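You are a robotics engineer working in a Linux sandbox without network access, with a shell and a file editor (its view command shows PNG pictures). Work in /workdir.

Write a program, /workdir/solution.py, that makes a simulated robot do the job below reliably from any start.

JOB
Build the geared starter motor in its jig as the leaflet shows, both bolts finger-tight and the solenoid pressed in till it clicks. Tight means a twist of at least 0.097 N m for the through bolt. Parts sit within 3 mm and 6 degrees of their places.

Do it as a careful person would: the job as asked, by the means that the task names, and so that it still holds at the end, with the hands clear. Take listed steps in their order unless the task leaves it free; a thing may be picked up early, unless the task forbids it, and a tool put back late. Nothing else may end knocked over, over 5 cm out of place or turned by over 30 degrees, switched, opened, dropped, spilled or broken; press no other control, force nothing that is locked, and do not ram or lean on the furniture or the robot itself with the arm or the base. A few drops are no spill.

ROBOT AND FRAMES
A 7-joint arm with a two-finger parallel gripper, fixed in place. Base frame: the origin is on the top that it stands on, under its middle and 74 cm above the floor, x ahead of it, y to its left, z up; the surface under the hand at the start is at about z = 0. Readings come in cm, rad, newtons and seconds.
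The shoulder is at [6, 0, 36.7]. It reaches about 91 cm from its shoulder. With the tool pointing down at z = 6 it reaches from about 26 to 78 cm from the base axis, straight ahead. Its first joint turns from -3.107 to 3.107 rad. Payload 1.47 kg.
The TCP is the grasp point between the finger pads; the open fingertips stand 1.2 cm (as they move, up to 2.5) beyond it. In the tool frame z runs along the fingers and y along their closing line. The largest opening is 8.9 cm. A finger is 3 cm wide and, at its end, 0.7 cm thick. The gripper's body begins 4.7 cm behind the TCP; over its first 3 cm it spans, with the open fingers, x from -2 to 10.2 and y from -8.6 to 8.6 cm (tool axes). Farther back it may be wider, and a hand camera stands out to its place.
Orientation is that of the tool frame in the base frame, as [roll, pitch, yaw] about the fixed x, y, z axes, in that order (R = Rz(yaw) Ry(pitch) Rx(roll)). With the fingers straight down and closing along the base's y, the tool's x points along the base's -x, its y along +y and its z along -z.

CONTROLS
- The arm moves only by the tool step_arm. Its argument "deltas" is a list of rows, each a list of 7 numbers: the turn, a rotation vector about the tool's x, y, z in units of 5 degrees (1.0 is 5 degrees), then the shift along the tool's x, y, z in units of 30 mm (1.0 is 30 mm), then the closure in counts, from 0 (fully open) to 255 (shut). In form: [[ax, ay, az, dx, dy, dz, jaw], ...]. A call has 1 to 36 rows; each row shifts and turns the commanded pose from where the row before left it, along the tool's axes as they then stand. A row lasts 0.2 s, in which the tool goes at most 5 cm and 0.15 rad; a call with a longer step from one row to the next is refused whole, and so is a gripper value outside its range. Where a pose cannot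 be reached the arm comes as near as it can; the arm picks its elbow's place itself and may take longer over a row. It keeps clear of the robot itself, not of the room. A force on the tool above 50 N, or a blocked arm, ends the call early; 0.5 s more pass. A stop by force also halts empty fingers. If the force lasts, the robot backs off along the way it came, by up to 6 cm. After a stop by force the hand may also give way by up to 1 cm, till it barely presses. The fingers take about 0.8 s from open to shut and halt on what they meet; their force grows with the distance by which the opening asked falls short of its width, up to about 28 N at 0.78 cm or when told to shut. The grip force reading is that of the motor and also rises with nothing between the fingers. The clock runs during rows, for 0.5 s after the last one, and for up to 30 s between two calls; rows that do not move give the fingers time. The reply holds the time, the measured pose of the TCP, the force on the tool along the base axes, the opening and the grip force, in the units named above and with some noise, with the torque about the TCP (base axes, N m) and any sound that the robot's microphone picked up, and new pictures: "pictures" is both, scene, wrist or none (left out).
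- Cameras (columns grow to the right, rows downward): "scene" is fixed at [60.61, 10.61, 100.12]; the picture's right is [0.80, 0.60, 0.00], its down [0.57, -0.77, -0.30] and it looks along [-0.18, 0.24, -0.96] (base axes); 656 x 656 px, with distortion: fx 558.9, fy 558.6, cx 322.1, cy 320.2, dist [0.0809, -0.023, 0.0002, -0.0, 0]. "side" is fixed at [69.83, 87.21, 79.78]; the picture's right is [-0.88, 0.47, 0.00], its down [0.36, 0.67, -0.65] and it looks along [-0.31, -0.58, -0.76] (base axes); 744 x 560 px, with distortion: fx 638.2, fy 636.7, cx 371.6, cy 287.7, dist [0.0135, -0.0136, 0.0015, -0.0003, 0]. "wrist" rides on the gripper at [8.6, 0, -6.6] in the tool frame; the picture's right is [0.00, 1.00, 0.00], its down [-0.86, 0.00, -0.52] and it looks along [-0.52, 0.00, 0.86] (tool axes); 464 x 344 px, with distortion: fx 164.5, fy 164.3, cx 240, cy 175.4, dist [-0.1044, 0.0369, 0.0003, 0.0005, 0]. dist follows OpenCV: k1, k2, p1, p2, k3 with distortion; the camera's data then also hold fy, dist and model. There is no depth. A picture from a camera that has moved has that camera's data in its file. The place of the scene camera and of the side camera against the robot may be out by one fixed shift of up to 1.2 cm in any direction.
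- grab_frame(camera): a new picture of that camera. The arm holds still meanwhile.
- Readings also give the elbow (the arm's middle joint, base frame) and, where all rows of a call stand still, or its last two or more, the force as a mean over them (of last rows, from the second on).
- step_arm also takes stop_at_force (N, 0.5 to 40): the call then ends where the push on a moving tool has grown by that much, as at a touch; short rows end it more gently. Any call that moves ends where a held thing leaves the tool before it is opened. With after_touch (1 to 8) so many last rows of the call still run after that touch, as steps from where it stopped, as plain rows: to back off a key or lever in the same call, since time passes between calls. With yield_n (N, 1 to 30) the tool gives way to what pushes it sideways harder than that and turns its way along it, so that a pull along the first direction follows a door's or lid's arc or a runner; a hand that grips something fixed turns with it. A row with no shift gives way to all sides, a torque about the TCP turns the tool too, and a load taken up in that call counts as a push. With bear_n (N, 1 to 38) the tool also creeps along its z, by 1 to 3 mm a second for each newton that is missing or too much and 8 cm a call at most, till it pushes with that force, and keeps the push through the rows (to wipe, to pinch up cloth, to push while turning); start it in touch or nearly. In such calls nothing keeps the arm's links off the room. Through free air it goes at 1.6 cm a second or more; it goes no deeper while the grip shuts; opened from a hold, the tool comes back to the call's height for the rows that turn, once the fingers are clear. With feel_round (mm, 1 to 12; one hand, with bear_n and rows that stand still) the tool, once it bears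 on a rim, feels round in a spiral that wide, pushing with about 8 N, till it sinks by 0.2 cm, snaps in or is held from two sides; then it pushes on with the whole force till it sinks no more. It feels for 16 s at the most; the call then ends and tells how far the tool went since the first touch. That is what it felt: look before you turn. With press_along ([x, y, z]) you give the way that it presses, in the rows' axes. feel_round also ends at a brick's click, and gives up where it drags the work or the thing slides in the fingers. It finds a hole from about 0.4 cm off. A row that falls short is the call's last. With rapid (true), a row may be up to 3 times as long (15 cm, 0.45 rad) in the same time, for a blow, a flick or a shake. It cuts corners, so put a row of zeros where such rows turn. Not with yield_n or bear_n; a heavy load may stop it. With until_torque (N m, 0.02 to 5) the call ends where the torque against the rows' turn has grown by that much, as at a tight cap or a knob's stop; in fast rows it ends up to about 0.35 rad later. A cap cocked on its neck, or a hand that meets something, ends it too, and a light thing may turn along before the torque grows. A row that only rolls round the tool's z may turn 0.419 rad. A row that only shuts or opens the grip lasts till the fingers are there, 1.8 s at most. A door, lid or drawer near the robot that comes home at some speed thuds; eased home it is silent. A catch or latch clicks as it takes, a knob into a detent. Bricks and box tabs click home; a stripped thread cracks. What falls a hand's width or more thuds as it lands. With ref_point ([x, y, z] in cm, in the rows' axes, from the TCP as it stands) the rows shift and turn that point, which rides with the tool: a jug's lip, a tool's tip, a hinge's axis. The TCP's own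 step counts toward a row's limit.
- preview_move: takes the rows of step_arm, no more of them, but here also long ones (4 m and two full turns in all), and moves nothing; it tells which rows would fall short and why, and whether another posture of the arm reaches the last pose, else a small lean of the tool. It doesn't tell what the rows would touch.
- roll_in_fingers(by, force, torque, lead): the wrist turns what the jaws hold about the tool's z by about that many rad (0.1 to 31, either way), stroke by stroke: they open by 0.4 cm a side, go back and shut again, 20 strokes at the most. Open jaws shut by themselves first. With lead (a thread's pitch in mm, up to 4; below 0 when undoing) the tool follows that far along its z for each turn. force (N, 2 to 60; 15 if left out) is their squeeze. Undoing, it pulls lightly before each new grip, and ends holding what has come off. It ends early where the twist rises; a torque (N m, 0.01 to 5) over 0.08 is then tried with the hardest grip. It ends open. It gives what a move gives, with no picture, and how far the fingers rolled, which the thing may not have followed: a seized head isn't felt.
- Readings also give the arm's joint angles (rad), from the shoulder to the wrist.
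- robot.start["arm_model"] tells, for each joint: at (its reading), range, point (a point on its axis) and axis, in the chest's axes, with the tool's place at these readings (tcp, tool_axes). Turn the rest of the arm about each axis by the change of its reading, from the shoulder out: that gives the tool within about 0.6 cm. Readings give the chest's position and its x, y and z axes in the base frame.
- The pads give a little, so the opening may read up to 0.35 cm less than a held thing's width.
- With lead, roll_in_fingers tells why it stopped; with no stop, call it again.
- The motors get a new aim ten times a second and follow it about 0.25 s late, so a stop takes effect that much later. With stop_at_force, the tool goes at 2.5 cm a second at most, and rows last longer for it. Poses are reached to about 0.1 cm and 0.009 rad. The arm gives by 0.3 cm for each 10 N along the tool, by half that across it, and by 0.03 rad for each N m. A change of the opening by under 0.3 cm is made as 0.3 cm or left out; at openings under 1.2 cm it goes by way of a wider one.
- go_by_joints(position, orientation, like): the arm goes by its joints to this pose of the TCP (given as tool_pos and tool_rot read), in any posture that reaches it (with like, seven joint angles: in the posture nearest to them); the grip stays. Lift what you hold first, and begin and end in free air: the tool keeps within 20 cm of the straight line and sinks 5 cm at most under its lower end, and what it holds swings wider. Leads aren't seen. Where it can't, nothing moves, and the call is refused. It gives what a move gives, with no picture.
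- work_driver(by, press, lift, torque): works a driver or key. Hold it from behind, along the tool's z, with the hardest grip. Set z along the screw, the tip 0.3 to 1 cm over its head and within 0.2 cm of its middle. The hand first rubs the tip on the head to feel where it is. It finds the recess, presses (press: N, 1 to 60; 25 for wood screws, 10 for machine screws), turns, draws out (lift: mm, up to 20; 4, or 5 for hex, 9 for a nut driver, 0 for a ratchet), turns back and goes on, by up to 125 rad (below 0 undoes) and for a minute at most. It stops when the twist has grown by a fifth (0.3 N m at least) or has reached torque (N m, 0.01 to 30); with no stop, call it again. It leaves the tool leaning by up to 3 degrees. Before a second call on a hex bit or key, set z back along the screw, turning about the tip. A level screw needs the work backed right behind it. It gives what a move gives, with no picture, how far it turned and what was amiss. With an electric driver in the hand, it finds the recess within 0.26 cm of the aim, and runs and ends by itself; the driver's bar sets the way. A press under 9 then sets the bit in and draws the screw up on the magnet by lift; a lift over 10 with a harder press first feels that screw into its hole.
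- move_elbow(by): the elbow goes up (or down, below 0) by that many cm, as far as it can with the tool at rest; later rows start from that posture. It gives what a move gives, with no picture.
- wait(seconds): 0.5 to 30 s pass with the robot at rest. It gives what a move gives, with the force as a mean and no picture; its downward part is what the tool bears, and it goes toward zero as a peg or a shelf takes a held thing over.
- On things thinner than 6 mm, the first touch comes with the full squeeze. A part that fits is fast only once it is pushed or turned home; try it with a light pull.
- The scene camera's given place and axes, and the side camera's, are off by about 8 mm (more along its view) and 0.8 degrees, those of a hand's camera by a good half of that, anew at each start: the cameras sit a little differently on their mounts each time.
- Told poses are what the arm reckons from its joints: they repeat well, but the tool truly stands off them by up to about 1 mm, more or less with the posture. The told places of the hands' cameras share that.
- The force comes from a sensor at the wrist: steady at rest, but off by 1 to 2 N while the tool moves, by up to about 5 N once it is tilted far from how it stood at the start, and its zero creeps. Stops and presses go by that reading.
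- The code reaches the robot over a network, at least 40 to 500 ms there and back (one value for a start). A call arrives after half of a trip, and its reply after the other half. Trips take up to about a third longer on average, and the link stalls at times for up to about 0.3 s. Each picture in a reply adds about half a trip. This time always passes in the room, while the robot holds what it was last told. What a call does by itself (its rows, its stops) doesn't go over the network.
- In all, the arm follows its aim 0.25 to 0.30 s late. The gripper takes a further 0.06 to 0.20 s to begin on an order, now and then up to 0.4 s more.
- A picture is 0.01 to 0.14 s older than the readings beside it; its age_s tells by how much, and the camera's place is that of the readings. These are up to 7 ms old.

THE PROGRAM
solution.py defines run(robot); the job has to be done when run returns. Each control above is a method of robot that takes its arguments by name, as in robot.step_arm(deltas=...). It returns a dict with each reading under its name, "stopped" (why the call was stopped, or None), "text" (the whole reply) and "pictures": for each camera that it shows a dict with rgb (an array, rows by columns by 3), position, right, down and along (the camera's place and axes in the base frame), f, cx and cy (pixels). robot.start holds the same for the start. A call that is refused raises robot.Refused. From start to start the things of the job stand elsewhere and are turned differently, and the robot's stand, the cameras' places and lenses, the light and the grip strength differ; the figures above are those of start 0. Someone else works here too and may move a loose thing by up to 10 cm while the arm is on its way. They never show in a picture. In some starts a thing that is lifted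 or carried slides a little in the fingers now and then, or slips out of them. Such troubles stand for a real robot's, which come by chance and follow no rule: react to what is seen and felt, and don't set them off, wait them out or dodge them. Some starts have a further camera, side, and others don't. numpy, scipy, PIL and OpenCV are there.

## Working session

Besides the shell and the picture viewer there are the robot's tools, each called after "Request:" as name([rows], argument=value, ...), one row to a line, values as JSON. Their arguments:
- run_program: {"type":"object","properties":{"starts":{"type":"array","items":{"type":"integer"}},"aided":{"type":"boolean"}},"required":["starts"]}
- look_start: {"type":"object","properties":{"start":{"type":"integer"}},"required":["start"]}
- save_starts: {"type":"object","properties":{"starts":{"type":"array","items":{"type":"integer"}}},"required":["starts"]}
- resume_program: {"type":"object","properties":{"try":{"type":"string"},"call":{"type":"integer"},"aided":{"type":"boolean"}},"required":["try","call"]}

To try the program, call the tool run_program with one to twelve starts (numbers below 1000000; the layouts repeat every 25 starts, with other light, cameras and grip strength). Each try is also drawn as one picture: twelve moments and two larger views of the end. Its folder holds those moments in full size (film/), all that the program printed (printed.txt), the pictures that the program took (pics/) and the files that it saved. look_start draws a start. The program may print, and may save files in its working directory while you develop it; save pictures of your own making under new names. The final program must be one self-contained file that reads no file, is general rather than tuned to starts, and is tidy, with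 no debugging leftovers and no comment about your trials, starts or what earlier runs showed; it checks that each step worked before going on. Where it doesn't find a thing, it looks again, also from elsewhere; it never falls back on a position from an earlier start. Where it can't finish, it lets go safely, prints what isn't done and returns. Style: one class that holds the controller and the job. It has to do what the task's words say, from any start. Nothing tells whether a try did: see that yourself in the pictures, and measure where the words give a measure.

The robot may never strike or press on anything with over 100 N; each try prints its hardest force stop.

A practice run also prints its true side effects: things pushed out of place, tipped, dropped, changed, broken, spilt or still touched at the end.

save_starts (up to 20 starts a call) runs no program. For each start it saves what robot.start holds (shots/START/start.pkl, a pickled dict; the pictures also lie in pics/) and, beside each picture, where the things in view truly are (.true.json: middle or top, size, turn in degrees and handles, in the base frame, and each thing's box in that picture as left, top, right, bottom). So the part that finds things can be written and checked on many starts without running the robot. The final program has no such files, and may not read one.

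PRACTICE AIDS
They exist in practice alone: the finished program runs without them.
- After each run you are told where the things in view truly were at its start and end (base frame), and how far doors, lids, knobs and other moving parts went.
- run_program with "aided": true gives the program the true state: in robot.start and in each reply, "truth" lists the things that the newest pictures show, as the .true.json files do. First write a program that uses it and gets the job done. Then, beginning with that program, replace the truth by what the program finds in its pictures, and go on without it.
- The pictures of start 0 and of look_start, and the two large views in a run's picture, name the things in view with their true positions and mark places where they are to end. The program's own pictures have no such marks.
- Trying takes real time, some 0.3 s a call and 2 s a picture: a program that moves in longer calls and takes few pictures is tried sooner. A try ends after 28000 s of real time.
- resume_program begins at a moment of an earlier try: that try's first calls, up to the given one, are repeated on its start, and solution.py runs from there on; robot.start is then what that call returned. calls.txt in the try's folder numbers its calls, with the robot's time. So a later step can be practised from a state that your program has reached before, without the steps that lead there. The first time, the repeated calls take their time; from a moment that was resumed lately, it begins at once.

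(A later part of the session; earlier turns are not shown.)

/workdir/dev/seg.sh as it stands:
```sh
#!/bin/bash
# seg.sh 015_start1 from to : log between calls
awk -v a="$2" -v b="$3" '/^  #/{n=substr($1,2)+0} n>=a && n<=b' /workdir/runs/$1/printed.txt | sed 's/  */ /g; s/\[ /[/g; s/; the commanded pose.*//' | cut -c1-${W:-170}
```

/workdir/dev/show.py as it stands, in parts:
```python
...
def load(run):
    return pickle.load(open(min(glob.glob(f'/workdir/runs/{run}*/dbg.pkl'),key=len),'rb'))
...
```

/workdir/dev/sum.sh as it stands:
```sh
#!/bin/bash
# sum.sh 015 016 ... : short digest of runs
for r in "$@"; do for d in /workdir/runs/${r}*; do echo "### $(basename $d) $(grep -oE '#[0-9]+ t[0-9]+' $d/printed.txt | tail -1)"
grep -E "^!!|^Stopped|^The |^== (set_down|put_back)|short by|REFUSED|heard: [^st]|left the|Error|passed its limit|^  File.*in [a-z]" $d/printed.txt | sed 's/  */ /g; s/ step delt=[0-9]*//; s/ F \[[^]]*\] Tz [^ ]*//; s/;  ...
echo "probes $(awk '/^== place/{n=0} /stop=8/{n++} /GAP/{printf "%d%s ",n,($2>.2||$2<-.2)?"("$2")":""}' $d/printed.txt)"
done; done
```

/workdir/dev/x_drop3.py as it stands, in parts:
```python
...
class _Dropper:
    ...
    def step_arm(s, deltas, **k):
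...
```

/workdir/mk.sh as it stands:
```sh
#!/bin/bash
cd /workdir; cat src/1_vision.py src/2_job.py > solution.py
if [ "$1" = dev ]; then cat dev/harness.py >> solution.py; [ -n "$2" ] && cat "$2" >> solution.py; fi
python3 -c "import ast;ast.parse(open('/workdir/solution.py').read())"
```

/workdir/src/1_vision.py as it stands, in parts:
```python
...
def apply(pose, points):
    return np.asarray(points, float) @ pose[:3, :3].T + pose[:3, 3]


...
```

```bash
cd /workdir; N=45 W=120 dev/sum.sh 040_start4 040_start53 040_start7 | grep -v "^probes"
```

```text
### 040_start4 #499 t1617
SLID planet gear 1 call 51 [0.04 -0.08 -0.] tilt 4 0
SLID planet gear 2 call 71 [-0.18 0.03 0.35] tilt 8 0
SLID planet gear 2 call 74 [-0.27 0.01 0.34] tilt 8 0
SLID planet gear 2 call 87 [-0.2 -0.01 0.29] tilt 0 0
 #138 t312.0 p [59.44, -16.71, 13.21] w 0.0 22.7 e 58 heard: thud stopped in row 10: LEFT
INSPECT 152 at [-14.8 -12.2 0.7] tilt 0 err [-0.1 -0.1 0.] 0
DROPPING field casing call 191 row 11 of 22
INSPECT 205 at [-28.5 -17.3 3.1] tilt 90 err [-0. -0. 0.] 90
GRASP 208 lean 45 w 6.2 in False -45
 #217 t533.6 p [74.6, -22.86, 9.75] w 4.92 1.6 e 49 stopped in row 6: LEFT
pick 217 : the field casing did not come up
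INSPECT 228 at [-36.4 -18.4 3.1] tilt 90 err [-0.1 -0. 0.] 90
GRASP 228 lean 45 w 6.2 in False -45
== set_down field casing 238
INSPECT 253 at [-20. 6.8 4.1] tilt 0 err [-0. -0. 0.] 0
DROPPING brush plate call 278 row 13 of 31
INSPECT 291 at [-13.9 -1.9 0.6] tilt 0 err [-0. -0. -0.] 0
DROPPING end cover call 317 row 24 of 34
INSPECT 330 False [-16. -12. 1.] (array([-14.3, -13. , 1.6]), 0)
INSPECT 338 False [-32. 11. 2.] (array([-14.3, -13. , 1.6]), 0)
INSPECT 345 False [0. 0. 16.] (array([-14.3, -13. , 1.6]), 0)
INSPECT 353 False [-2. -4. 7.] (array([-14.3, -13. , 1.6]), 0)
INSPECT 368 at [-14.3 -12.9 1.6] tilt 0 err [-0. -0. -0.] 0
place 406 : the through bolt 1 does not sit in its place
INSPECT 414 False [4. 0. 12.] (array([3.8, -17. , 1.]), 91)
INSPECT 424 at [3.7 -17. 1.] tilt 91 err [0. -0. -0.] 91
GRASP 424 lean -29 w 0.6 in True 62
pick 428 : the fingers met something beside the through bolt 1
INSPECT 435 at [3.7 -17. 1.] tilt 91 err [-0.1 -0.1 0.] 91
GRASP 435 lean 46 w 0.6 in True -45
pick 439 : the fingers met something beside the through bolt 1
INSPECT 446 at [3.7 -17. 1.] tilt 91 err [-0. 0. 0.] 91
GRASP 446 lean -29 w 0.6 in True 62
pick 450 : the fingers met something beside the through bolt 1
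INSPECT 457 at [3.6 -17. 0.9] tilt 91 err [-0. -0. -0.] 91
GRASP 457 lean 46 w 0.6 in True -45
pick 462 : the fingers met something beside the through bolt 1
INSPECT 469 at [3.6 -17. 0.9] tilt 91 err [-0. -0.1 0.] 91
GRASP 469 lean -29 w 0.6 in True 62
pick 473 : the fingers met something beside the through bolt 1
INSPECT 480 at [3.6 -17. 0.9] tilt 91 err [0. -0.1 0.1] 91
GRASP 480 lean 46 w 0.6 in True -45
pick 485 : the fingers met something beside the through bolt 1
INSPECT 492 at [3.6 -17. 0.9] tilt 91 err [0. 0. -0.1] 91
GRASP 492 lean -29 w 0.6 in True 62
### 040_start53 #370 t924
DROPPING ring gear call 92 row 11 of 21
INSPECT 101 False [0. 0. 7.] (array([293.4, -155.1, -71.3]), 90)
INSPECT 111 False [0. 1. 2.] None
INSPECT 118 False [-4. -15. 1.] None
INSPECT 124 False [-3. -3. 7.] None
INSPECT 130 False [2. -4. 7.] None
INSPECT 151 False [-0. -11. 1.] None
INSPECT 160 False [-7. -11. 2.] None
 #161 t389.9 p [24.09, -20.78, 17.11] w 8.88 0.1 e 49 [-2.072, -1.196, 1.332, 2.803, 1.223, 1.297, -1.415] out of reach,
INSPECT 194 at [-26.1 17.2 2.8] tilt 87 err None None
GRASP 194 lean 39 w 5.35 in False -51
pick 196 : no ring gear is seen where the hand gets at it
INSPECT 203 False [-26. 17. 3.] None
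INSPECT 217 False [0. 1. 2.] None
INSPECT 223 False [-3. -3. 7.] None
INSPECT 229 False [2. -4. 7.] None
INSPECT 250 at [-18.7 18.3 2.5] tilt 88 err None None
GRASP 250 lean 2 w 5.35 in False 90
pick 252 : no ring gear is seen where the hand gets at it
INSPECT 261 at [-18.1 18.5 2.5] tilt 86 err None None
plan_grasp 261 : the hand cannot get at the ring gear
pick 261 : no ring gear is seen where the hand gets at it
INSPECT 270 False [-18. 18. 2.] None
INSPECT 282 False [0. 1. 2.] None
INSPECT 288 False [-3. -3. 7.] None
INSPECT 294 False [2. -4. 7.] None
INSPECT 315 False [-27. 17. 1.] None
INSPECT 343 False [-0. -11. 1.] None
INSPECT 349 False [-7. -11. 2.] None
 #357 t898.2 p [1.57, 19.45, 15.67] w 8.88 0.2 e 62 [1.045, -0.656, 0.915, 2.971, 0.644, 0.944, -0.478] out of reach, ap
 #361 t905.9 p [-8.38, 24.4, 16.44] w 8.88 0.0 e 65 [0.129, 0.358, 1.93, 2.677, -0.435, 0.887, 0.344] out of reach, appr
The ring gear is not to be seen.
Stopped, as the ring gear could not be put in. Not done: the ring gear is not in its place; the gear shield is not in it
### 040_start7 #516 t1510
DROPPING field casing call 141 row 17 of 28
INSPECT 155 False [-22. 9. 4.] None
INSPECT 161 False [0. 0. 10.] None
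INSPECT 167 False [32. -30. 1.] None
INSPECT 177 False [-40. -24. 1.] None
INSPECT 184 False [40. -30. 1.] None
INSPECT 192 False [-27. -30. 1.] None
INSPECT 207 False [36. -30. 1.] None
INSPECT 221 False [-2. -5. 7.] None
INSPECT 236 False [-43. 4. 1.] None
INSPECT 246 False [28. 11. 1.] None
INSPECT 257 False [17. -16. 1.] None
INSPECT 263 False [15. -14. 5.] None
INSPECT 273 False [-15. -30. 1.] None
INSPECT 282 False [23. -6. 1.] None
INSPECT 288 False [20. -2. 6.] None
INSPECT 301 False [-22. -30. 1.] None
INSPECT 314 False [-42. -13. 1.] None
INSPECT 321 False [-42. -17. 1.] None
 #326 t891.5 p [-1.01, 22.33, 17.72] w 8.88 0.2 e 65 [1.452, -0.443, 0.471, 2.88, 0.258, 0.864, -0.199] out of reach, ap
 #330 t898.1 p [-8.82, 24.32, 19.08] w 8.88 0.1 e 64 [0.058, 0.466, 2.039, 2.658, -0.485, 0.997, 0.393] out of reach, ap
The field casing is not to be seen.
INSPECT 345 False [-22. 9. 4.] None
INSPECT 351 False [0. 0. 10.] None
INSPECT 357 False [32. -30. 1.] None
INSPECT 363 False [41. -30. 1.] None
INSPECT 369 False [36. -30. 1.] None
INSPECT 384 False [-41. -23. 1.] None
INSPECT 400 False [20. -2. 6.] None
INSPECT 406 False [23. -6. 1.] None
 #411 t1186.2 p [-1.06, 22.52, 17.72] w 8.88 0.2 e 65 [1.417, -0.447, 0.508, 2.876, 0.278, 0.864, -0.211] out of reach, 
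 #416 t1193.8 p [-8.88, 24.96, 19.09] w 8.88 0.1 e 65 [-0.005, 0.391, 2.093, 2.646, -0.401, 0.963, 0.325] out of reach, 
INSPECT 428 False [17. -16. 1.] None
INSPECT 436 False [15. -14. 5.] None
INSPECT 445 False [28. 11. 1.] None
INSPECT 451 False [25. 15. 1.] None
INSPECT 461 False [-2. -5. 7.] None
INSPECT 477 False [-43. 4. 1.] None
INSPECT 487 False [-26. -30. 1.] None
INSPECT 494 False [-22. -30. 1.] None
INSPECT 504 False [-42. -19. 1.] None
INSPECT 511 False [-42. -13. 1.] None
The field casing is not to be seen.
Stopped, as the field casing could not be put in. Not done: the field casing is not in its place; the brush plate is not
```

```bash
cd /workdir && N=60 W=110 dev/sum.sh 040_start30 | grep -v "^probes"; N=16 W=100 dev/sum.sh 040_start20 040_start23 040_start24 040_start55 | grep -v "^probes"
```

```text
### 040_start30 #780 t2459
 #36 t76.1 p [43.18, 54.6, 12.02] w 0.52 1.8 e 50 stopped in row 6: LEFT
INSPECT 44 at [21.8 -19.5 3.5] tilt 0 err [-0.1 0.1 -0.] 0
SLID planet gear 3 call 103 [0.13 0.07 -0.2] tilt 0 0
 #123 t279.5 p [34.38, 30.96, 10.9] w 1.16 2.5 e 63 stopped in row 14: LEFT
INSPECT 135 at [-3.3 -26.2 1.2] tilt 0 err [0. 0. -0.] 180
DROPPING field casing call 189 row 9 of 24
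INSPECT 201 at [-12.2 1.9 4.] tilt 0 err [0. 0. -0.] 0
DROPPING brush plate call 229 row 20 of 24
INSPECT 238 False [0. 0. 15.] (array([10. , -21. , -73.3]), 0)
INSPECT 248 False [15. 4. 7.] (array([10. , -21. , -73.3]), 0)
INSPECT 254 False [-10. -13. 1.] (array([10. , -21. , -73.3]), 0)
INSPECT 261 False [19. 4. 7.] (array([10. , -21. , -73.3]), 0)
 #267 t682.0 p [-0.94, 22.83, 38.02] w 8.88 0.0 e 58 [1.302, -0.941, 0.374, 2.555, 0.302, 1.496, -0.361] out o
 #270 t689.3 p [-3.48, 23.7, 38.18] w 8.88 0.0 e 61 [1.874, -0.796, 0.054, 2.534, 0.04, 1.398, -0.056] out of 
INSPECT 283 False [-10. -13. 1.] (array([10. , -21. , -73.3]), 0)
INSPECT 289 False [0. 0. 15.] (array([10. , -21. , -73.3]), 0)
INSPECT 297 False [16. 4. 6.] (array([10. , -21. , -73.3]), 0)
 #302 t803.1 p [-0.98, 22.93, 38.03] w 8.88 0.0 e 58 [1.278, -0.946, 0.391, 2.555, 0.314, 1.497, -0.377] out o
 #305 t810.3 p [-3.63, 23.75, 38.21] w 8.88 0.1 e 61 [1.915, -0.791, 0.026, 2.532, 0.023, 1.396, -0.024] out o
INSPECT 317 False [15. 4. 7.] (array([10. , -21. , -73.3]), 0)
INSPECT 323 False [-10. -13. 1.] (array([10. , -21. , -73.3]), 0)
INSPECT 329 False [0. 0. 15.] (array([10. , -21. , -73.3]), 0)
INSPECT 342 False [19. 5. 7.] (array([10. , -21. , -73.3]), 0)
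 #343 t951.5 p [-2.9, 24.71, 36.36] w 8.88 0.2 e 61 [1.581, -0.789, 0.253, 2.564, 0.182, 1.358, -0.349] out of
 #346 t958.6 p [-3.68, 23.8, 37.92] w 8.88 0.0 e 61 [1.95, -0.791, 0.003, 2.541, 0.007, 1.386, -0.021] out of 
INSPECT 359 False [-10. -13. 1.] (array([10. , -21. , -73.3]), 0)
INSPECT 365 False [0. 0. 15.] (array([10. , -21. , -73.3]), 0)
INSPECT 371 False [-20. 10. 1.] (array([10. , -21. , -73.3]), 0)
INSPECT 378 False [16. 3. 6.] (array([10. , -21. , -73.3]), 0)
INSPECT 392 False [19. 5. 7.] (array([10. , -21. , -73.3]), 0)
 #393 t1128.8 p [-2.79, 24.69, 36.55] w 8.88 0.1 e 61 [1.592, -0.787, 0.239, 2.559, 0.173, 1.363, -0.342] out 
 #396 t1135.8 p [-3.7, 23.81, 37.98] w 8.88 0.1 e 61 [1.95, -0.789, 0.003, 2.538, 0.007, 1.388, -0.021] out of
INSPECT 408 False [15. 4. 7.] (array([10. , -21. , -73.3]), 0)
INSPECT 414 False [-10. -13. 1.] (array([10. , -21. , -73.3]), 0)
INSPECT 420 False [0. 0. 15.] (array([10. , -21. , -73.3]), 0)
INSPECT 426 False [-30. 10. 1.] (array([10. , -21. , -73.3]), 0)
INSPECT 437 False [-23. 10. 1.] (array([10. , -21. , -73.3]), 0)
INSPECT 443 False [-42. 11. 1.] (array([10. , -21. , -73.3]), 0)
 #445 t1327.5 p [-1.57, 22.72, 37.35] w 8.88 0.0 e 59 [1.583, -0.873, 0.215, 2.58, 0.168, 1.433, -0.136] out o
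 #448 t1334.3 p [-3.65, 23.68, 38.1] w 8.88 0.0 e 61 [1.939, -0.791, 0.019, 2.534, 0.005, 1.396, -0.002] out o
INSPECT 461 False [-10. -13. 1.] (array([10. , -21. , -73.3]), 0)
INSPECT 470 False [0. 0. 15.] (array([10. , -21. , -73.3]), 0)
INSPECT 478 False [15. 4. 7.] (array([10. , -21. , -73.3]), 0)
INSPECT 491 False [19. 5. 7.] (array([10. , -21. , -73.3]), 0)
INSPECT 498 False [-42. 11. 1.] (array([10. , -21. , -73.3]), 0)
 #500 t1515.6 p [-1.06, 22.96, 37.16] w 8.88 0.1 e 58 [1.262, -0.946, 0.414, 2.573, 0.33, 1.485, -0.304] out o
 #503 t1522.9 p [-3.51, 23.67, 38.02] w 8.88 0.0 e 61 [1.902, -0.789, 0.037, 2.536, 0.026, 1.4, -0.024] out of
INSPECT 515 False [-10. -13. 1.] (array([10. , -21. , -73.3]), 0)
INSPECT 524 False [0. 0. 15.] (array([10. , -21. , -73.3]), 0)
INSPECT 532 False [15. 4. 7.] (array([10. , -21. , -73.3]), 0)
INSPECT 543 False [-23. 10. 1.] (array([10. , -21. , -73.3]), 0)
 #544 t1660.5 p [-0.17, 22.9, 35.44] w 8.88 0.1 e 58 [1.358, -0.934, 0.349, 2.637, 0.274, 1.412, -0.501] out o
 #547 t1667.6 p [-3.47, 23.83, 37.88] w 8.88 0.0 e 61 [1.843, -0.791, 0.077, 2.539, 0.056, 1.391, -0.082] out 
INSPECT 560 False [-20. 10. 1.] (array([10. , -21. , -73.3]), 0)
INSPECT 566 False [-10. -13. 1.] (array([10. , -21. , -73.3]), 0)
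INSPECT 573 at [0. -0.6 12.4] tilt 152 err [-20.5 -9.9 85.7] 0
plan_grasp 575 : the hand cannot get at the brush plate
pick 575 : no brush plate is seen where the hand gets at it
INSPECT 582 False [0. -1. 12.] (array([9.9, -21. , -73.3]), 0)
INSPECT 593 False [15. 4. 7.] (array([9.9, -21. , -73.3]), 0)
### 040_start20 #373 t1219
DROPPING field casing call 139 row 23 of 35
INSPECT 152 at [-16. -1.3 3.1] tilt 90 err [0. -0.1 -0.] 90
GRASP 154 lean -28 w 6.2 in False 62
== set_down field casing 162
INSPECT 177 at [-20.3 2.6 4.1] tilt 0 err [0. 0. 0.] 0
DROPPING brush plate call 202 row 9 of 27
INSPECT 215 at [-0.1 -14.4 0.7] tilt 0 err [-0.1 -0. -0.] 0
The starter motor is built.
### 040_start23 #444 t1423
DROPPING field casing call 138 row 9 of 18
INSPECT 147 False [0. 0. 10.] (array([-39. , -16.8, 3.1]), 90)
INSPECT 162 at [-39. -16.7 3.1] tilt 90 err [-0.1 -0. 0.] 90
GRASP 168 lean 22 w 6.2 in False 112
== set_down field casing 176
INSPECT 189 at [-19.8 2.2 3.1] tilt 90 err [-0.1 0.1 0.] 90
GRASP 189 lean 39 w 6.2 in False -51
== set_down field casing 197
INSPECT 211 at [-20.1 2.5 4.1] tilt 0 err [-0. 0.1 -0.] 0
DROPPING brush plate call 236 row 9 of 27
INSPECT 249 at [-10.9 -9.3 0.6] tilt 0 err [-0. 0. -0.1] 0
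pick 268 : no end cover is seen where the hand gets at it
INSPECT 276 False [-32. -7. 2.] (array([-42.6, 0.1, 1.6]), 0)
INSPECT 287 at [-42.6 0.1 1.6] tilt 0 err [-0.1 0. 0.] 0
DROPPING end cover call 296 row 18 of 36
INSPECT 310 at [-17.7 -1.1 1.6] tilt 0 err [-0. 0.1 -0.] 0
### 040_start24 #352 t1043
SLID gear shield call 122 [-0.34 0.03 0.29] tilt 6 0
place 122 : the gear shield cannot be put in as it is held
== set_down gear shield 123
SLID gear shield call 124 [-0.76 0.01 0.76] tilt 6 9
INSPECT 137 at [32.3 -18.2 0.6] tilt 0 err [-0. -0.1 0.] 0
DROPPING field casing call 176 row 12 of 36
INSPECT 190 at [-20.8 5.6 4.1] tilt 0 err [-0. -0. 0.] 0
The starter motor is built.
### 040_start55 #408 t1295
SLID armature call 125 [0.06 -0. -0.09] tilt 2 0
SLID armature call 128 [0.16 -0.08 0.01] tilt 2 0
 #143 t302.3 p [19.75, 14.04, 11.14] w 1.04 2.3 e 66 stopped in row 5: LEFT
pick 143 : the field casing did not come up
INSPECT 151 at [-19.9 5.7 4.1] tilt 0 err [-0. 0. 0.] 0
DROPPING field casing call 161 row 12 of 24
INSPECT 174 at [-14.8 1.4 3.1] tilt 90 err [-0. -0.1 -0.] 90
GRASP 176 lean 47 w 6.2 in False -45
== set_down field casing 184
INSPECT 197 at [-20.8 -2.3 4.1] tilt 0 err [0. -0. -0.] 0
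DROPPING brush plate call 222 row 15 of 24
INSPECT 232 False [-0. 0. 15.] (array([-17.8, -19.4, 0.7]), 0)
INSPECT 242 at [-17.8 -19.4 0.6] tilt 0 err [0. -0. -0.] 0
 #268 t696.9 p [43.38, 9.37, 7.98] w 0.0 22.0 e 63 stopped in row 5: LEFT
pick 268 : the end cover did not come up
INSPECT 277 at [-24.1 -17.9 1.6] tilt 0 err [0. -0.1 -0.] 0
```

```bash
cd /workdir && W=175 dev/seg.sh 040_start4 378 407; cat dev/show.py | cut -c1-200 | head -30
```

```text
 #378 t1087.4 step delt=1 pict=wrist p [62.38, -15.95, 4.76] F [-0.1, 0.6, 0.2] Tz 0.02 w 2.16 28.1 e 53
 fit end cover 0.84 [62.39 -15.96 -0.1 -0.02 0.07 146.44] d [0.01 -0. 0. ] truth [62.4, -15.9, 1.6] foot 0.0 yaw 146.0 tilt 0
 #379 t1089.6 step delt=5 p [62.39, -15.93, 8.0] F [-0.1, 0.3, -0.9] Tz 0.02 w 2.16 28.3 e 55
== place end cover after call 379
 #380 t1095.2 step delt=22 p [43.01, -14.97, 23.62] F [-0.1, 0.2, -0.9] Tz 0.02 w 2.16 27.6 e 66
 #381 t1096.3 step delt=1 pict=wrist p [43.05, -14.97, 23.63] F [-0.3, 0.2, -0.9] Tz 0.02 w 2.16 27.5 e 66
 fit end cover 0.85 [43.07 -14.97 18.77 -0.02 0.01 135.31] d [0.01 0.01 0. ] truth [43.1, -14.9, 20.5] foot 18.9 yaw 135.0 tilt 0
 fit end cover 0.85 [43.07 -14.97 18.77 -0.03 0.01 135.3 ] d [0.01 0.01 0. ] truth [43.1, -14.9, 20.5] foot 18.9 yaw 135.0 tilt 0
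 in hand [0. 0.02 -4.86 0.06 0.17 165.27]
 fit jig 0.91 [43.11 -14.91 0.03 0. 0. 135.04] d [0.02 -0.01 0.01] 
 #382 t1098.3 step delt=2 p [43.13, -14.99, 22.27] F [-0.5, 0.4, -1.0] Tz 0.02 w 2.16 28.2 e 66
 #383 t1103.1 step delt=18 stop=8 p [43.12, -14.97, 19.24] F [-0.6, 0.2, 0.4] Tz 0.05 w 2.16 27.4 e 66 stopped in row 18
 GAP -0.15 off [0.03 -0.06]
 #384 t1104.6 step delt=2 p [43.12, -14.97, 19.23] F [-0.5, 0.1, 0.4] Tz 0.02 w 3.0 0.0 e 66
 #385 t1106.3 step delt=4 p [43.13, -14.96, 22.1] F [-0.4, 0.2, -0.1] Tz 0.02 w 3.0 0.1 e 66
 #386 t1107.5 step delt=1 pict=wrist p [43.1, -14.95, 22.05] F [-0.4, 0.2, 0.1] Tz 0.02 w 3.0 0.0 e 66
 fit jig 0.91 [43.08 -14.91 0.02 0. 0. 135.03] d [-0.03 -0. -0.01] 
 fit end cover 0.81 [43.13 -15.03 14.41 -0.69 -0.15 135.26] d [0.05 -0.12 -0.12] truth [43.1, -14.9, 16.1] foot 14.5 yaw 135.0 tilt 0
 SEEN end cover [-0.12 0.05 14.38 0.38 0.59 0.23] 0.81
== pick through bolt 1 after call 386
 grasp 386 u lean -12 w 1.2 in True -12
 #387 t1111.7 step delt=13 p [22.16, 2.08, 17.09] F [-0.1, 0.0, 0.4] Tz 0.02 w 3.0 0.1 e 62
 #388 t1112.8 step delt=1 pict=wrist p [22.19, 2.08, 17.11] F [0.1, 0.0, 0.5] Tz 0.01 w 3.0 0.0 e 62
 fit through bolt 0.79 [22.84 2.3 -0. 0. 0. 135.11] d [0.03 0.06 -0. ] truth [22.8, 2.3, 6.3] foot 0.0 yaw 135.0 tilt 0
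 grasp 388 u lean -12 w 1.2 in True -12
 #389 t1114.3 step delt=1 p [22.33, 2.12, 17.0] F [-0.3, -0.3, 0.6] Tz 0.01 w 3.0 0.1 e 62
 #390 t1116.5 step delt=6 stop=5 p [22.36, 2.13, 14.56] F [-0.5, -0.1, 0.5] Tz 0.02 w 3.0 0.1 e 64
 #391 t1117.6 step delt=1 pict=wrist p [22.33, 2.13, 14.56] F [-0.2, -0.1, 0.4] Tz 0.01 w 3.0 0.1 e 64
 fit through bolt 0.82 [22.84 2.32 -0.01 0. 0. 134.54] d [-0. 0.02 -0.01] truth [22.8, 2.3, 6.3] foot 0.0 yaw 135.0 tilt 0
 #392 t1119.9 step delt=2 p [22.33, 2.13, 14.55] F [-0.2, -0.2, 0.5] Tz 0.01 w 1.2 27.7 e 64
 #393 t1121.0 step delt=1 pict=wrist p [22.33, 2.13, 14.55] F [-0.1, -0.2, 0.3] Tz 0.01 w 1.2 28.1 e 64
 fit through bolt 0.73 [22.85 2.31 -0.01 0.01 0.18 135.03] d [0.01 -0.01 -0. ] truth [22.8, 2.3, 6.3] foot 0.0 yaw 135.0 tilt 0
 #394 t1123.5 step delt=7 p [22.35, 2.14, 20.51] F [0.1, 0.2, 0.1] Tz 0.01 w 1.2 27.7 e 60
== place through bolt 1 after call 394
 #395 t1130.2 step delt=27 p [39.78, -11.89, 33.1] F [0.1, -0.7, -0.3] Tz 0.0 w 1.2 27.2 e 66
 #396 t1131.3 step delt=1 pict=wrist p [39.78, -11.87, 33.12] F [0.1, -0.5, -0.1] Tz 0.0 w 1.2 28.0 e 66
 in hand [3.52 -0.01 -14.14 -0.15 -11.63 119.99]
 fit jig 0.96 [43.05 -14.9 0.09 0. 0. 135.05] d [-0.04 0.02 0.07] 
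 fit end cover 0.93 [43.09 -14.97 14.47 -0.14 -0.66 134.87] d [0.05 -0.07 -0.13] truth [43.1, -14.9, 16.1] foot 14.5 yaw 135.0 tilt 0
 SEEN end cover [-0.08 0.01 14.37 -0.37 0.56 -0.18] 0.93
 #397 t1133.0 step delt=2 p [39.74, -11.98, 31.8] F [0.1, -0.5, 0.1] Tz 0.0 w 1.2 28.0 e 66
 #398 t1141.1 step delt=36 stop=8 p [39.64, -11.89, 24.44] F [0.0, -0.5, -0.1] Tz 0.0 w 1.2 28.1 e 66
 #399 t1144.6 step delt=13 stop=8 p [39.6, -11.85, 21.68] F [0.1, -0.8, 0.0] Tz 0.0 w 1.2 27.8 e 66
 #400 t1145.9 step delt=2 stop=8 p [39.63, -11.87, 21.45] F [0.1, -0.4, -0.2] Tz 0.0 w 1.2 27.7 e 66
 #401 t1147.2 step delt=2 stop=8 p [39.61, -11.99, 21.11] F [0.4, -0.3, 0.2] Tz 0.01 w 1.2 28.4 e 66
 #402 t1148.5 step delt=1 stop=8 p [39.64, -11.89, 20.99] F [0.2, -0.6, 0.1] Tz 0.0 w 1.2 28.2 e 66
 #403 t1150.0 step delt=2 stop=8 p [39.61, -11.92, 20.58] F [0.5, -1.1, 0.0] Tz -0.02 w 1.2 27.9 e 66
 GAP 0.32 off [-0.1 0.06]
 #404 t1151.6 step delt=2 p [39.62, -11.91, 20.56] F [-0.1, -0.7, 0.1] Tz -0.01 w 2.0 0.1 e 66
 #405 t1153.3 step delt=4 p [39.59, -11.92, 23.42] F [0.1, -0.3, -0.2] Tz 0.0 w 2.0 0.0 e 66
 #406 t1154.4 step delt=1 pict=wrist p [39.59, -11.92, 23.4] F [0.0, 0.0, 0.2] Tz 0.01 w 2.0 0.2 e 66
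 fit jig 0.95 [43.06 -14.91 0.03 0. 0. 135.08] d [0.01 -0.01 -0.06] 
 SEEN through bolt 1 [4. 0. 5.6 0. 0. -30. ] 0.0
!! TROUBLE in place 406 : the through bolt 1 does not sit in its place
Trying again, as the through bolt 1 does not sit in its place.
== recover after call 406
 #407 t1155.9 step delt=2 p [39.58, -11.92, 24.39] F [0.0, -0.4, 0.1] Tz 0.0 w 2.0 0.1 e 66
== search through bolt 1 after call 407
# show.py RUN call [call ...]  (env Z zoom, C cols, O=0 no overlay, CROP=x0,y0,x1,y1) -> dev/a.png
import os
from t_scene import *
exec(open('/workdir/src/2_job.py').read())
def load(run):
    return pickle.load(open(min(glob.glob(f'/workdir/runs/{run}*/dbg.pkl'),key=len),'rb'))
def getview(d,n):
    p=d['pics'][n];im=cv2.imdecode(p['png'],1).astype(np.float32);s=p['state']
    hand=[Thing(Model(hand_prisms(s['opening']),None,None),s['tool'])] if p['wrist'] else []
    return View(p['pose'],p['focal'],p['centre'],p['dist'],im,colour_maps(im),hand)
MOD={p.name.rstrip(' 123'):p.model for p in PARTS.values()};MOD['jig']=JIG
if __name__=='__main__':
    ims=[];Z=float(os.environ.get('Z',1.3))
    for a in sys.argv[1:]:
        if a.startswith('0') or a.startswith('r'): run=a.lstrip('r');d=load(run);continue
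        n=int(a);v=getview(d,n)
        th=[Thing(MOD[m],p) for k,m,p,s in d['fits'] if k==n and m in MOD and s>.25] if os.environ.get('O','1')=='1' else []
        im=draw(v,th,Z)
        if 'CROP' in os.environ:
            x0,y0,x1,y1=[int(float(x)*Z) for x in os.environ['CROP'].split(',')];im=np.ascontiguousarray(im[y0:y1,x0:x1])
        ims.append(lab(im,f'{run}#{n}'))
    h=max(i.shape[0] for i in ims);w=max(i.shape[1] for i in ims)
    ims=[cv2.copyMakeBorder(i,0,h-i.shape[0],0,w-i.shape[1],cv2.BORDER_CONSTANT) for i in ims]
    grid(ims,int(os.environ.get('C',2)),'/workdir/dev/a.png')
```

```bash
cd /workdir/dev && O=0 Z=1.3 python show.py 040_start4 393 396 406 424 && python - <<'EOF'
import pickle
D=pickle.load(open('/workdir/runs/040_start4/dbg.pkl','rb'))
for n in sorted(D['pics']):
    if 393<=n<=425:
        print(n,[(t['name'][:7],t['centre'],t['tilt']) for t in D['pics'][n]['truth'] if t['name'] in('through bolt','end cover') and t['centre'][0]>28])
EOF
```

```text
393 [('end cov', [43.1, -14.9, 16.1], 0)]
396 [('end cov', [43.1, -14.9, 16.1], 0), ('through', [40.3, -12.0, 24.9], 0)]
406 [('end cov', [53.6, 4.6, 3.1], 90), ('through', [52.4, -0.2, 1.0], 91)]
410 [('end cov', [53.6, 4.6, 3.1], 90), ('through', [52.4, -0.2, 1.0], 91)]
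412 [('end cov', [53.6, 4.6, 3.1], 90), ('through', [52.4, -0.2, 1.0], 91)]
414 [('end cov', [53.6, 4.6, 3.1], 90), ('through', [52.4, -0.2, 1.0], 91)]
416 [('end cov', [53.6, 4.6, 3.1], 90), ('through', [52.4, -0.2, 1.0], 91)]
417 [('end cov', [53.6, 4.6, 3.1], 90), ('through', [52.4, -0.2, 1.0], 91)]
419 [('end cov', [53.6, 4.6, 3.1], 90), ('through', [52.4, -0.2, 1.0], 91)]
421 [('end cov', [53.6, 4.6, 3.1], 90), ('through', [52.4, -0.2, 1.0], 91)]
424 [('end cov', [53.6, 4.6, 3.1], 90), ('through', [52.4, -0.2, 1.0], 91)]
```

View /workdir/dev/a.png

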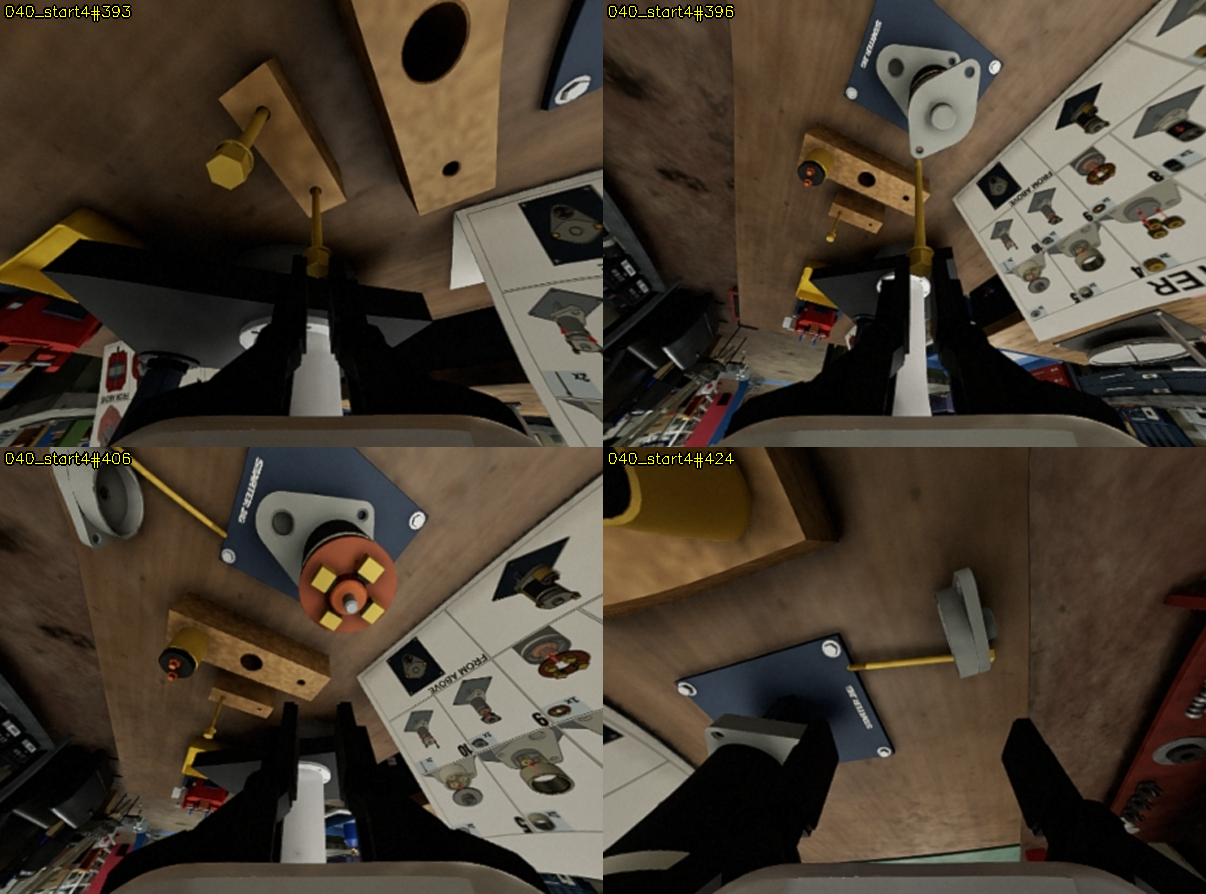

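```bash
cd /workdir; cat > solution.py <<'EOF'
import numpy as np
from scipy.spatial.transform import Rotation
def run(robot):
    r = robot.start
    R = Rotation.from_euler('xyz', r['tool_rot']).as_matrix()
    p0 = np.array(r['tool_pos']) - (0, 0, .33); cmd = [np.array(r['tool_pos'])]
    def to(x, y, gap, n=1, **k):
        g = p0 + (x, y, gap); d = g - cmd[0]
        o = robot.step_arm(deltas=[[0, 0, 0, *(R.T @ d / 3 / n).tolist(), 255]] * n, **k)
        cmd[0] = np.array(o['tool_pos']) if o['stopped'] else g
        if o['stopped'] or o.get('heard'): print('  EVENT', (np.array(o['tool_pos']) - p0).round(2), str(o['stopped'])[:60], o.get('heard'), o['grip_width'])
        return o
    def truth(o): return [(t['centre'], t['tilt'], t['yaw']) for t in o['truth'] if t['name'] in ('through bolt', 'end cover') and t['centre'][0] > 28]
    rng = np.random.default_rng(0)
    for i in range(90):
        off = rng.normal(0, .08, 2) * (i > 0); n = (5, 2, 10)[i % 3]
        if i: to(*off, .8); to(*off, .5, 2, stop_at_force=8)
        o = to(*off, .1, n, stop_at_force=6, pictures='wrist' if i % 15 == 0 else 'none')
        print(i, n, off.round(2), (np.array(o['tool_pos']) - p0).round(2), o['wrist_force'], truth(o) if i % 15 == 0 else '')
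        o = to(*off, .8, 3, stop_at_force=10)
        if o['grip_width'] < 1 or o['tool_pos'][2] - p0[2] < .5: break
    print(truth(to(0, 0, .8, pictures='wrist')))
    print(' ' * 3000)
EOF
```

```text
(no output)
```

Request:
resume_program(try="040_start4", call=403, aided=true)

```text
start 4: the program ran to its end; ended at 1210 s after 39 calls; force stops 1, the hardest at 50 N; side effects: starter bolt is still touched; picture: runs/041_start4/film.png
truly, at the start (base frame, cm): drive shaft middle [55.1, 1.4, 3.5], turned 134.0 degrees; planet gear middle [35.6, -6.2, 0.5], turned 166.0 degrees; planet gear middle [33.3, -21.9, 0.5], turned 122.0 degrees; planet gear middle [76.5, -12.1, 0.5], turned -51.0 degrees; ring gear middle [60.1, -11.4, 1.2], turned 71.0 degrees; gear shield middle [67.8, -16.6, 0.7], turned 84.0 degrees; armature middle [27.4, -6.6, 7.6], turned 135.0 degrees; field casing middle [50.5, -31.1, 4.1], turned 85.0 degrees; brush plate middle [67.4, -33.3, 0.7], turned -86.0 degrees; end cover middle [58.5, -45.4, 1.6], turned 56.0 degrees; through bolt middle [27.4, 6.9, 6.3], turned 135.0 degrees; through bolt middle [22.8, 2.3, 6.3], turned 135.0 degrees; solenoid middle [38.4, 4.4, 7.9], turned 135.0 degrees; leaflet middle [27.2, -37.3, 13.3], turned 129.0 degrees
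truly, at the end (base frame, cm): drive shaft middle [43.2, -14.9, 4.5], turned 135.0 degrees; planet gear middle [42.2, -15.8, 7.5], turned 83.0 degrees; planet gear middle [44.5, -15.2, 7.5], turned 126.0 degrees; planet gear middle [42.8, -13.6, 7.5], turned -127.0 degrees; ring gear middle [43.2, -14.9, 7.2], turned 71.0 degrees; gear shield middle [43.2, -14.9, 8.8], turned 156.0 degrees; armature middle [43.2, -14.9, 11.9], turned 134.0 degrees; field casing middle [43.2, -14.9, 10.1], turned 87.0 degrees; brush plate middle [43.1, -14.9, 14.9], turned -135.0 degrees; end cover middle [43.2, -14.8, 16.1], turned 136.0 degrees; through bolt middle [27.4, 6.9, 6.3], turned 135.0 degrees; through bolt middle [40.3, -12.0, 12.6], turned 105.0 degrees; solenoid middle [38.4, 4.4, 7.9], turned 135.0 degrees; leaflet middle [27.2, -37.3, 13.3], turned 129.0 degrees
```

```bash
cd /workdir && cut -c1-170 runs/041_start4/printed.txt | grep -v "^ *$"
```

```text
0 5 [ 0. -0.] [-0.03  0.03  0.05] [-0.3, 0.0, 0.0] [([43.1, -14.8, 16.1], 0, 136.0), ([40.3, -12.0, 12.1], 0, 105.0)]
1 2 [0.05 0.01] [0.01 0.02 0.08] [-0.8, -0.1, -0.2] 
2 10 [-0.04  0.03] [-0.07  0.03  0.13] [-0.2, 0.1, 0.0] 
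3 5 [0.1  0.08] [ 0.01  0.04 -0.08] [-0.4, -2.4, -2.5] 
  EVENT [0.02 0.07 0.1 ] stopped in row 2: the force on the tool passed its limit at  None 1.2
4 2 [-0.06 -0.1 ] [0.02 0.07 0.1 ] [0.1, -0.5, -0.1] 
5 10 [-0.05  0.  ] [-0.02  0.02  0.17] [-0.1, -0.2, -0.3] 
6 5 [-0.19 -0.02] [-0.1  -0.01  0.15] [0.4, 0.2, -0.1] 
  EVENT [-0.06  0.06  0.07] stopped in row 2: the force on the tool changed by as much a None 1.2
7 2 [-0.1  -0.06] [-0.06  0.06  0.07] [0.0, 0.2, 0.4] 
8 10 [-0.04 -0.03] [ 0.   -0.05  0.16] [1.3, 2.3, 0.3] 
9 5 [0.03 0.08] [0.02 0.01 0.12] [-0.6, 0.2, 0.3] 
  EVENT [ 0.1  -0.03  0.07] stopped in row 3: the force on the tool changed by as much a None 1.2
[([43.2, -14.8, 16.1], 0, 136.0), ([40.3, -12.0, 12.7], 0, 105.0)]
```

```bash
cd /workdir && cat > solution.py <<'EOF'
import numpy as np
from scipy.spatial.transform import Rotation
def run(robot):
    r = robot.start
    R = Rotation.from_euler('xyz', r['tool_rot']).as_matrix()
    p0 = np.array(r['tool_pos']) + (-.02, .02, -.47); cmd = [np.array(r['tool_pos']), R]
    R0 = Rotation.from_rotvec([-.004, -.007, 0]).as_matrix() @ R
    foot = R0.T @ np.array([.5, -.15, -14.6]); ev = []
    def tip(o): return np.array(o['tool_pos']) - p0 + Rotation.from_euler('xyz', o['tool_rot']).apply(foot) - R0 @ foot
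    def to(x, y, gap, n=1, **k):
        g = p0 + (x, y, gap); d = g - cmd[0]; w = np.degrees(Rotation.from_matrix(cmd[1].T @ R0).as_rotvec()) / 5 / n
        o = robot.step_arm(deltas=[[*w.tolist(), *(R.T @ d / 3 / n).tolist(), 255]] * n, **k)
        cmd[:] = (np.array(o['tool_pos']), Rotation.from_euler('xyz', o['tool_rot']).as_matrix()) if o['stopped'] else (g, R0)
        if o['stopped'] or o.get('heard'): ev.append(('BIG' if 'limit' in str(o['stopped']) else 's') + f"{'^' * (gap > .6)}@{tip(o)[2]:.2f}" + str(o.get('heard') or ''))
        return o
    def truth(o): return [(t['centre'], t['tilt'], t['yaw']) for t in o['truth'] if t['name'] in ('through bolt', 'end cover') and t['centre'][0] > 28]
    rng = np.random.default_rng(1); cmd[1] = R0
    for i in range(72):
        off = rng.normal(0, .07, 2); v = (.3, 1.1, 2.4)[i % 3]; ev.clear()
        to(*off, .9, 2); o = to(*off, .6, 2, stop_at_force=8); e = tip(o)[:2]
        for _ in range(4):
            o = to(*off, .08, int(abs(cmd[0][2] - p0[2] - .08) / .2 / v) + 1, stop_at_force=8)
            if not o['stopped']: break
        a = (i, v, e.round(2), tip(o).round(2), o['wrist_force'])
        t = truth(to(*off, .08, pictures='wrist')) if i % 18 == 0 else ''
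        for _ in range(3):
            o = to(*off, .9, 3, stop_at_force=10)
            if not o['stopped']: break
        print(*a, *ev, t)
        if o['grip_width'] < 1 or tip(o)[2] < .5: break
    print(truth(to(0, 0, .9, pictures='wrist')))
    print(' ' * 3000)
EOF
```

```text
(no output)
```

Request:
resume_program(try="040_start4", call=403, aided=true)

```text
start 4: the program ran to its end; ended at 1615 s after 311 calls; force stops 0; side effects: starter bolt is still touched; picture: runs/042_start4/film.png
truly, at the start (base frame, cm): drive shaft middle [55.1, 1.4, 3.5], turned 134.0 degrees; planet gear middle [35.6, -6.2, 0.5], turned 166.0 degrees; planet gear middle [33.3, -21.9, 0.5], turned 122.0 degrees; planet gear middle [76.5, -12.1, 0.5], turned -51.0 degrees; ring gear middle [60.1, -11.4, 1.2], turned 71.0 degrees; gear shield middle [67.8, -16.6, 0.7], turned 84.0 degrees; armature middle [27.4, -6.6, 7.6], turned 135.0 degrees; field casing middle [50.5, -31.1, 4.1], turned 85.0 degrees; brush plate middle [67.4, -33.3, 0.7], turned -86.0 degrees; end cover middle [58.5, -45.4, 1.6], turned 56.0 degrees; through bolt middle [27.4, 6.9, 6.3], turned 135.0 degrees; through bolt middle [22.8, 2.3, 6.3], turned 135.0 degrees; solenoid middle [38.4, 4.4, 7.9], turned 135.0 degrees; leaflet middle [27.2, -37.3, 13.3], turned 129.0 degrees
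truly, at the end (base frame, cm): field casing middle [43.0, -14.7, 10.1], turned 87.0 degrees; brush plate middle [42.9, -14.7, 14.9], turned -137.0 degrees; end cover middle [42.8, -14.6, 16.1], turned 137.0 degrees; through bolt middle [27.4, 6.9, 6.3], turned 135.0 degrees; through bolt middle [40.1, -12.0, 13.0], turned 109.0 degrees; solenoid middle [38.4, 4.4, 7.9], turned 135.0 degrees; leaflet middle [27.2, -37.3, 13.3], turned 129.0 degrees
```

```bash
cd /workdir && sed 's/  */ /g; s/\[ /[/g; s/0\././g; s/, / /g' runs/042_start4/printed.txt | cut -c1-150 | grep -v "^ *$"
```

```text
0 .3 [-.08 .09] [-.09 .07 .2 ] [-1.3 -.4 3.3] s^@.22 [([43.1 -14.9 16.1] 0 135.0) ([4.3 -12.0 11.9] 0 105.0)]
1 1.1 [-.01 -.1 ] [.04 -.06 .22] [-.3 2.0 3.1] s@.37 
2 2.4 [-.04 -.11] [-.02 -.06 .22] [-1.0 -.1 2.8] s@.22 s^@.22 
3 .3 [.04 .02] [.06 .03 .25] [-1.2 -.5 2.6] s^@.26 
4 1.1 [-.09 .2 ] [-.04 -.02 .23] [-2.5 -2.4 3.0] s@.23 s^@.24 
5 2.4 [-.03 .21] [.01 .04 .31] [-1.4 -3.1 .7] s@.32 s@.31 s@.31 s@.31 s^@.27 
6 .3 [.02 . ] [-.04 .05 .07] [.2 -.5 .1] 
7 1.1 [.02 .16] [-.04 -. .07] [-1.4 -2.6 .2] s@.06 
8 2.4 [-.01 .08] [.05 .07 .17] [-.1 -.4 -.3] 
9 .3 [-.06 .11] [-.07 .12 .1 ] [.0 -.3 .1] 
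10 1.1 [-.03 .09] [-.02 .09 .1 ] [.1 .0 -.2] 
11 2.4 [.09 .19] [.04 .15 .14] [-.5 -.6 .6] 
12 .3 [-.28 -.04] [-.26 -.03 .15] [.2 -.5 .2] 
13 1.1 [-.12 .13] [-.09 .1 .12] [.1 -.4 .4] 
14 2.4 [-.08 .22] [-.07 .18 .11] [-.1 -.8 .0] 
15 .3 [. .07] [.05 .09 .12] [.0 -.2 -.1] 
16 1.1 [-.18 .27] [-.1 .21 .13] [.1 -.5 .0] 
17 2.4 [-.09 .23] [-.09 .24 .14] [-.1 -.5 .1] 
18 .3 [-.2 .01] [-.24 .02 .14] [.3 -.6 .1] [([43.0 -14.7 16.1] 0 136.0) ([4.2 -12.0 12.2] 0 106.0)]
19 1.1 [-.16 .2 ] [-.14 .2 .11] [.2 -.4 .1] 
20 2.4 [-.23 .12] [-.23 .13 .12] [.2 -.2 .2] 
21 .3 [-.21 .13] [-.23 .13 .13] [.3 -.6 -.2] 
22 1.1 [-.22 .23] [-.06 . .18] [.6 -3.7 1.0] s^@.19 
23 2.4 [-.07 .06] [-.1 . .16] [-1.5 -1.2 2.3] s^@.17 
24 .3 [-.04 .1 ] [-.02 .01 .19] [-1.5 -5.0 .7] s@.32 s@.19 s^@.19 s^@.18 
25 1.1 [.16 .07] [.16 .1 .06] [-.2 -.2 -.1] 
26 2.4 [.19 .1 ] [.21 .05 .11] [.1 -.7 -.1] 
27 .3 [.2 .07] [.15 .08 .04] [.2 -.2 .1] 
28 1.1 [.18 .18] [.18 .19 .04] [.1 -.5 .0] 
29 2.4 [.04 .13] [.02 .15 .11] [.4 -.4 .1] 
30 .3 [.11 .21] [.07 .22 .09] [.0 -.2 -.1] 
31 1.1 [. .04] [-.02 .06 .06] [-.1 -.6 -.1] 
32 2.4 [.07 .14] [.09 .12 .1 ] [.3 -.3 .2] 
33 .3 [.06 .23] [.05 .25 .11] [.0 -.6 .1] 
34 1.1 [-.08 .15] [-.08 .14 .08] [.7 -.6 .2] 
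35 2.4 [.12 .15] [.09 .18 .03] [.1 -.5 .2] 
36 .3 [-.06 .2 ] [-.11 .26 .03] [.7 -1.1 .8] [([43.0 -14.6 16.1] 0 137.0) ([39.9 -11.9 12.3] 2 107.0)]
37 1.1 [-.12 .23] [-.09 .23 .02] [-.1 -.7 .0] 
38 2.4 [-.17 .04] [-.16 .06 .12] [.1 -.1 -.1] 
39 .3 [-.18 .18] [-.2 .18 .09] [.5 -.2 .2] 
40 1.1 [-.12 .24] [-.09 .23 .04] [.4 -.2 .8] 
41 2.4 [-.3 .1] [-.29 .06 .13] [1.4 -1.2 .0] 
42 .3 [-.1 .24] [-.15 .31 .07] [.4 -.5 .2] 
43 1.1 [-.24 .17] [-.25 .19 .08] [.8 -.7 .2] 
44 2.4 [-.19 .26] [-.19 .28 .06] [.0 -.6 .1] 
45 .3 [-.21 .24] [-.13 .22 .05] [.1 -.5 .8] 
46 1.1 [-.21 .2 ] [-.25 .21 .05] [.4 -.8 1.5] 
47 2.4 [-.17 .06] [-.23 .08 .05] [.0 -.8 -.3] 
48 .3 [-.2 .21] [-.29 .23 .06] [.5 -.6 .9] 
49 1.1 [-.34 .17] [-.35 .23 .08] [2.3 -2.0 1.1] 
50 2.4 [-.35 .27] [-.27 .27 .08] [1.6 -2.0 .8] 
51 .3 [-.36 .26] [-.33 .25 .02] [2.4 -1.7 1.0] 
52 1.1 [-.29 .26] [-.33 .27 -.04] [.4 .0 -.1] 
53 2.4 [-.43 .22] [-.42 .23 . ] [.6 -.8 .0] 
54 .3 [-.28 .26] [-.3 .27 . ] [.0 -.3 .1] [([42.9 -14.6 16.1] 0 137.0) ([4.1 -12.0 12.2] 3 108.0)]
55 1.1 [-.38 .23] [-.36 .22 .02] [2.4 -1.8 1.2] 
56 2.4 [-.35 .3 ] [-.32 .31 .05] [1.7 -2.4 .6] 
57 .3 [-.42 .29] [-.4 .21 -.03] [1.7 -1.3 .2] 
58 1.1 [-.43 .23] [-.39 .23 .05] [2.6 -2.2 1.3] 
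59 2.4 [-.44 .27] [-.43 .23 .03] [2.5 -2.5 1.7] 
60 .3 [-.41 .17] [-.37 .18 .02] [.4 -.5 2.4] 
61 1.1 [-.53 .24] [-.49 .25 .04] [2.5 -2.1 1.6] 
62 2.4 [-.35 .24] [-.33 .26 .03] [.3 -.6 .7] 
63 .3 [-.5 .25] [-.55 .29 .1 ] [2.4 -2.2 1.6] 
64 1.1 [-.53 .25] [-.52 .22 .03] [2.5 -1.9 1.6] 
65 2.4 [-.53 .3 ] [-.52 .29 .02] [2.2 -2.9 1.6] 
66 .3 [-.54 .31] [-.58 .26 .01] [1.4 -1.8 2.0] 
67 1.1 [-.53 .27] [-.56 .22 .01] [2.1 -2.1 1.7] 
68 2.4 [-.63 .24] [-.57 .19 . ] [2.1 -1.7 2.2] 
69 .3 [-.62 .2 ] [-.57 .24 .01] [2.3 -2.0 1.9] 
70 1.1 [-.61 .35] [-.56 .36 .02] [2.3 -2.4 1.8] 
71 2.4 [-.57 .31] [-.65 .26 .03] [2.5 -2.4 1.7] 
[([42.8 -14.6 16.1] 0 137.0) ([4.1 -12.0 13.0] 7 109.0)]
```

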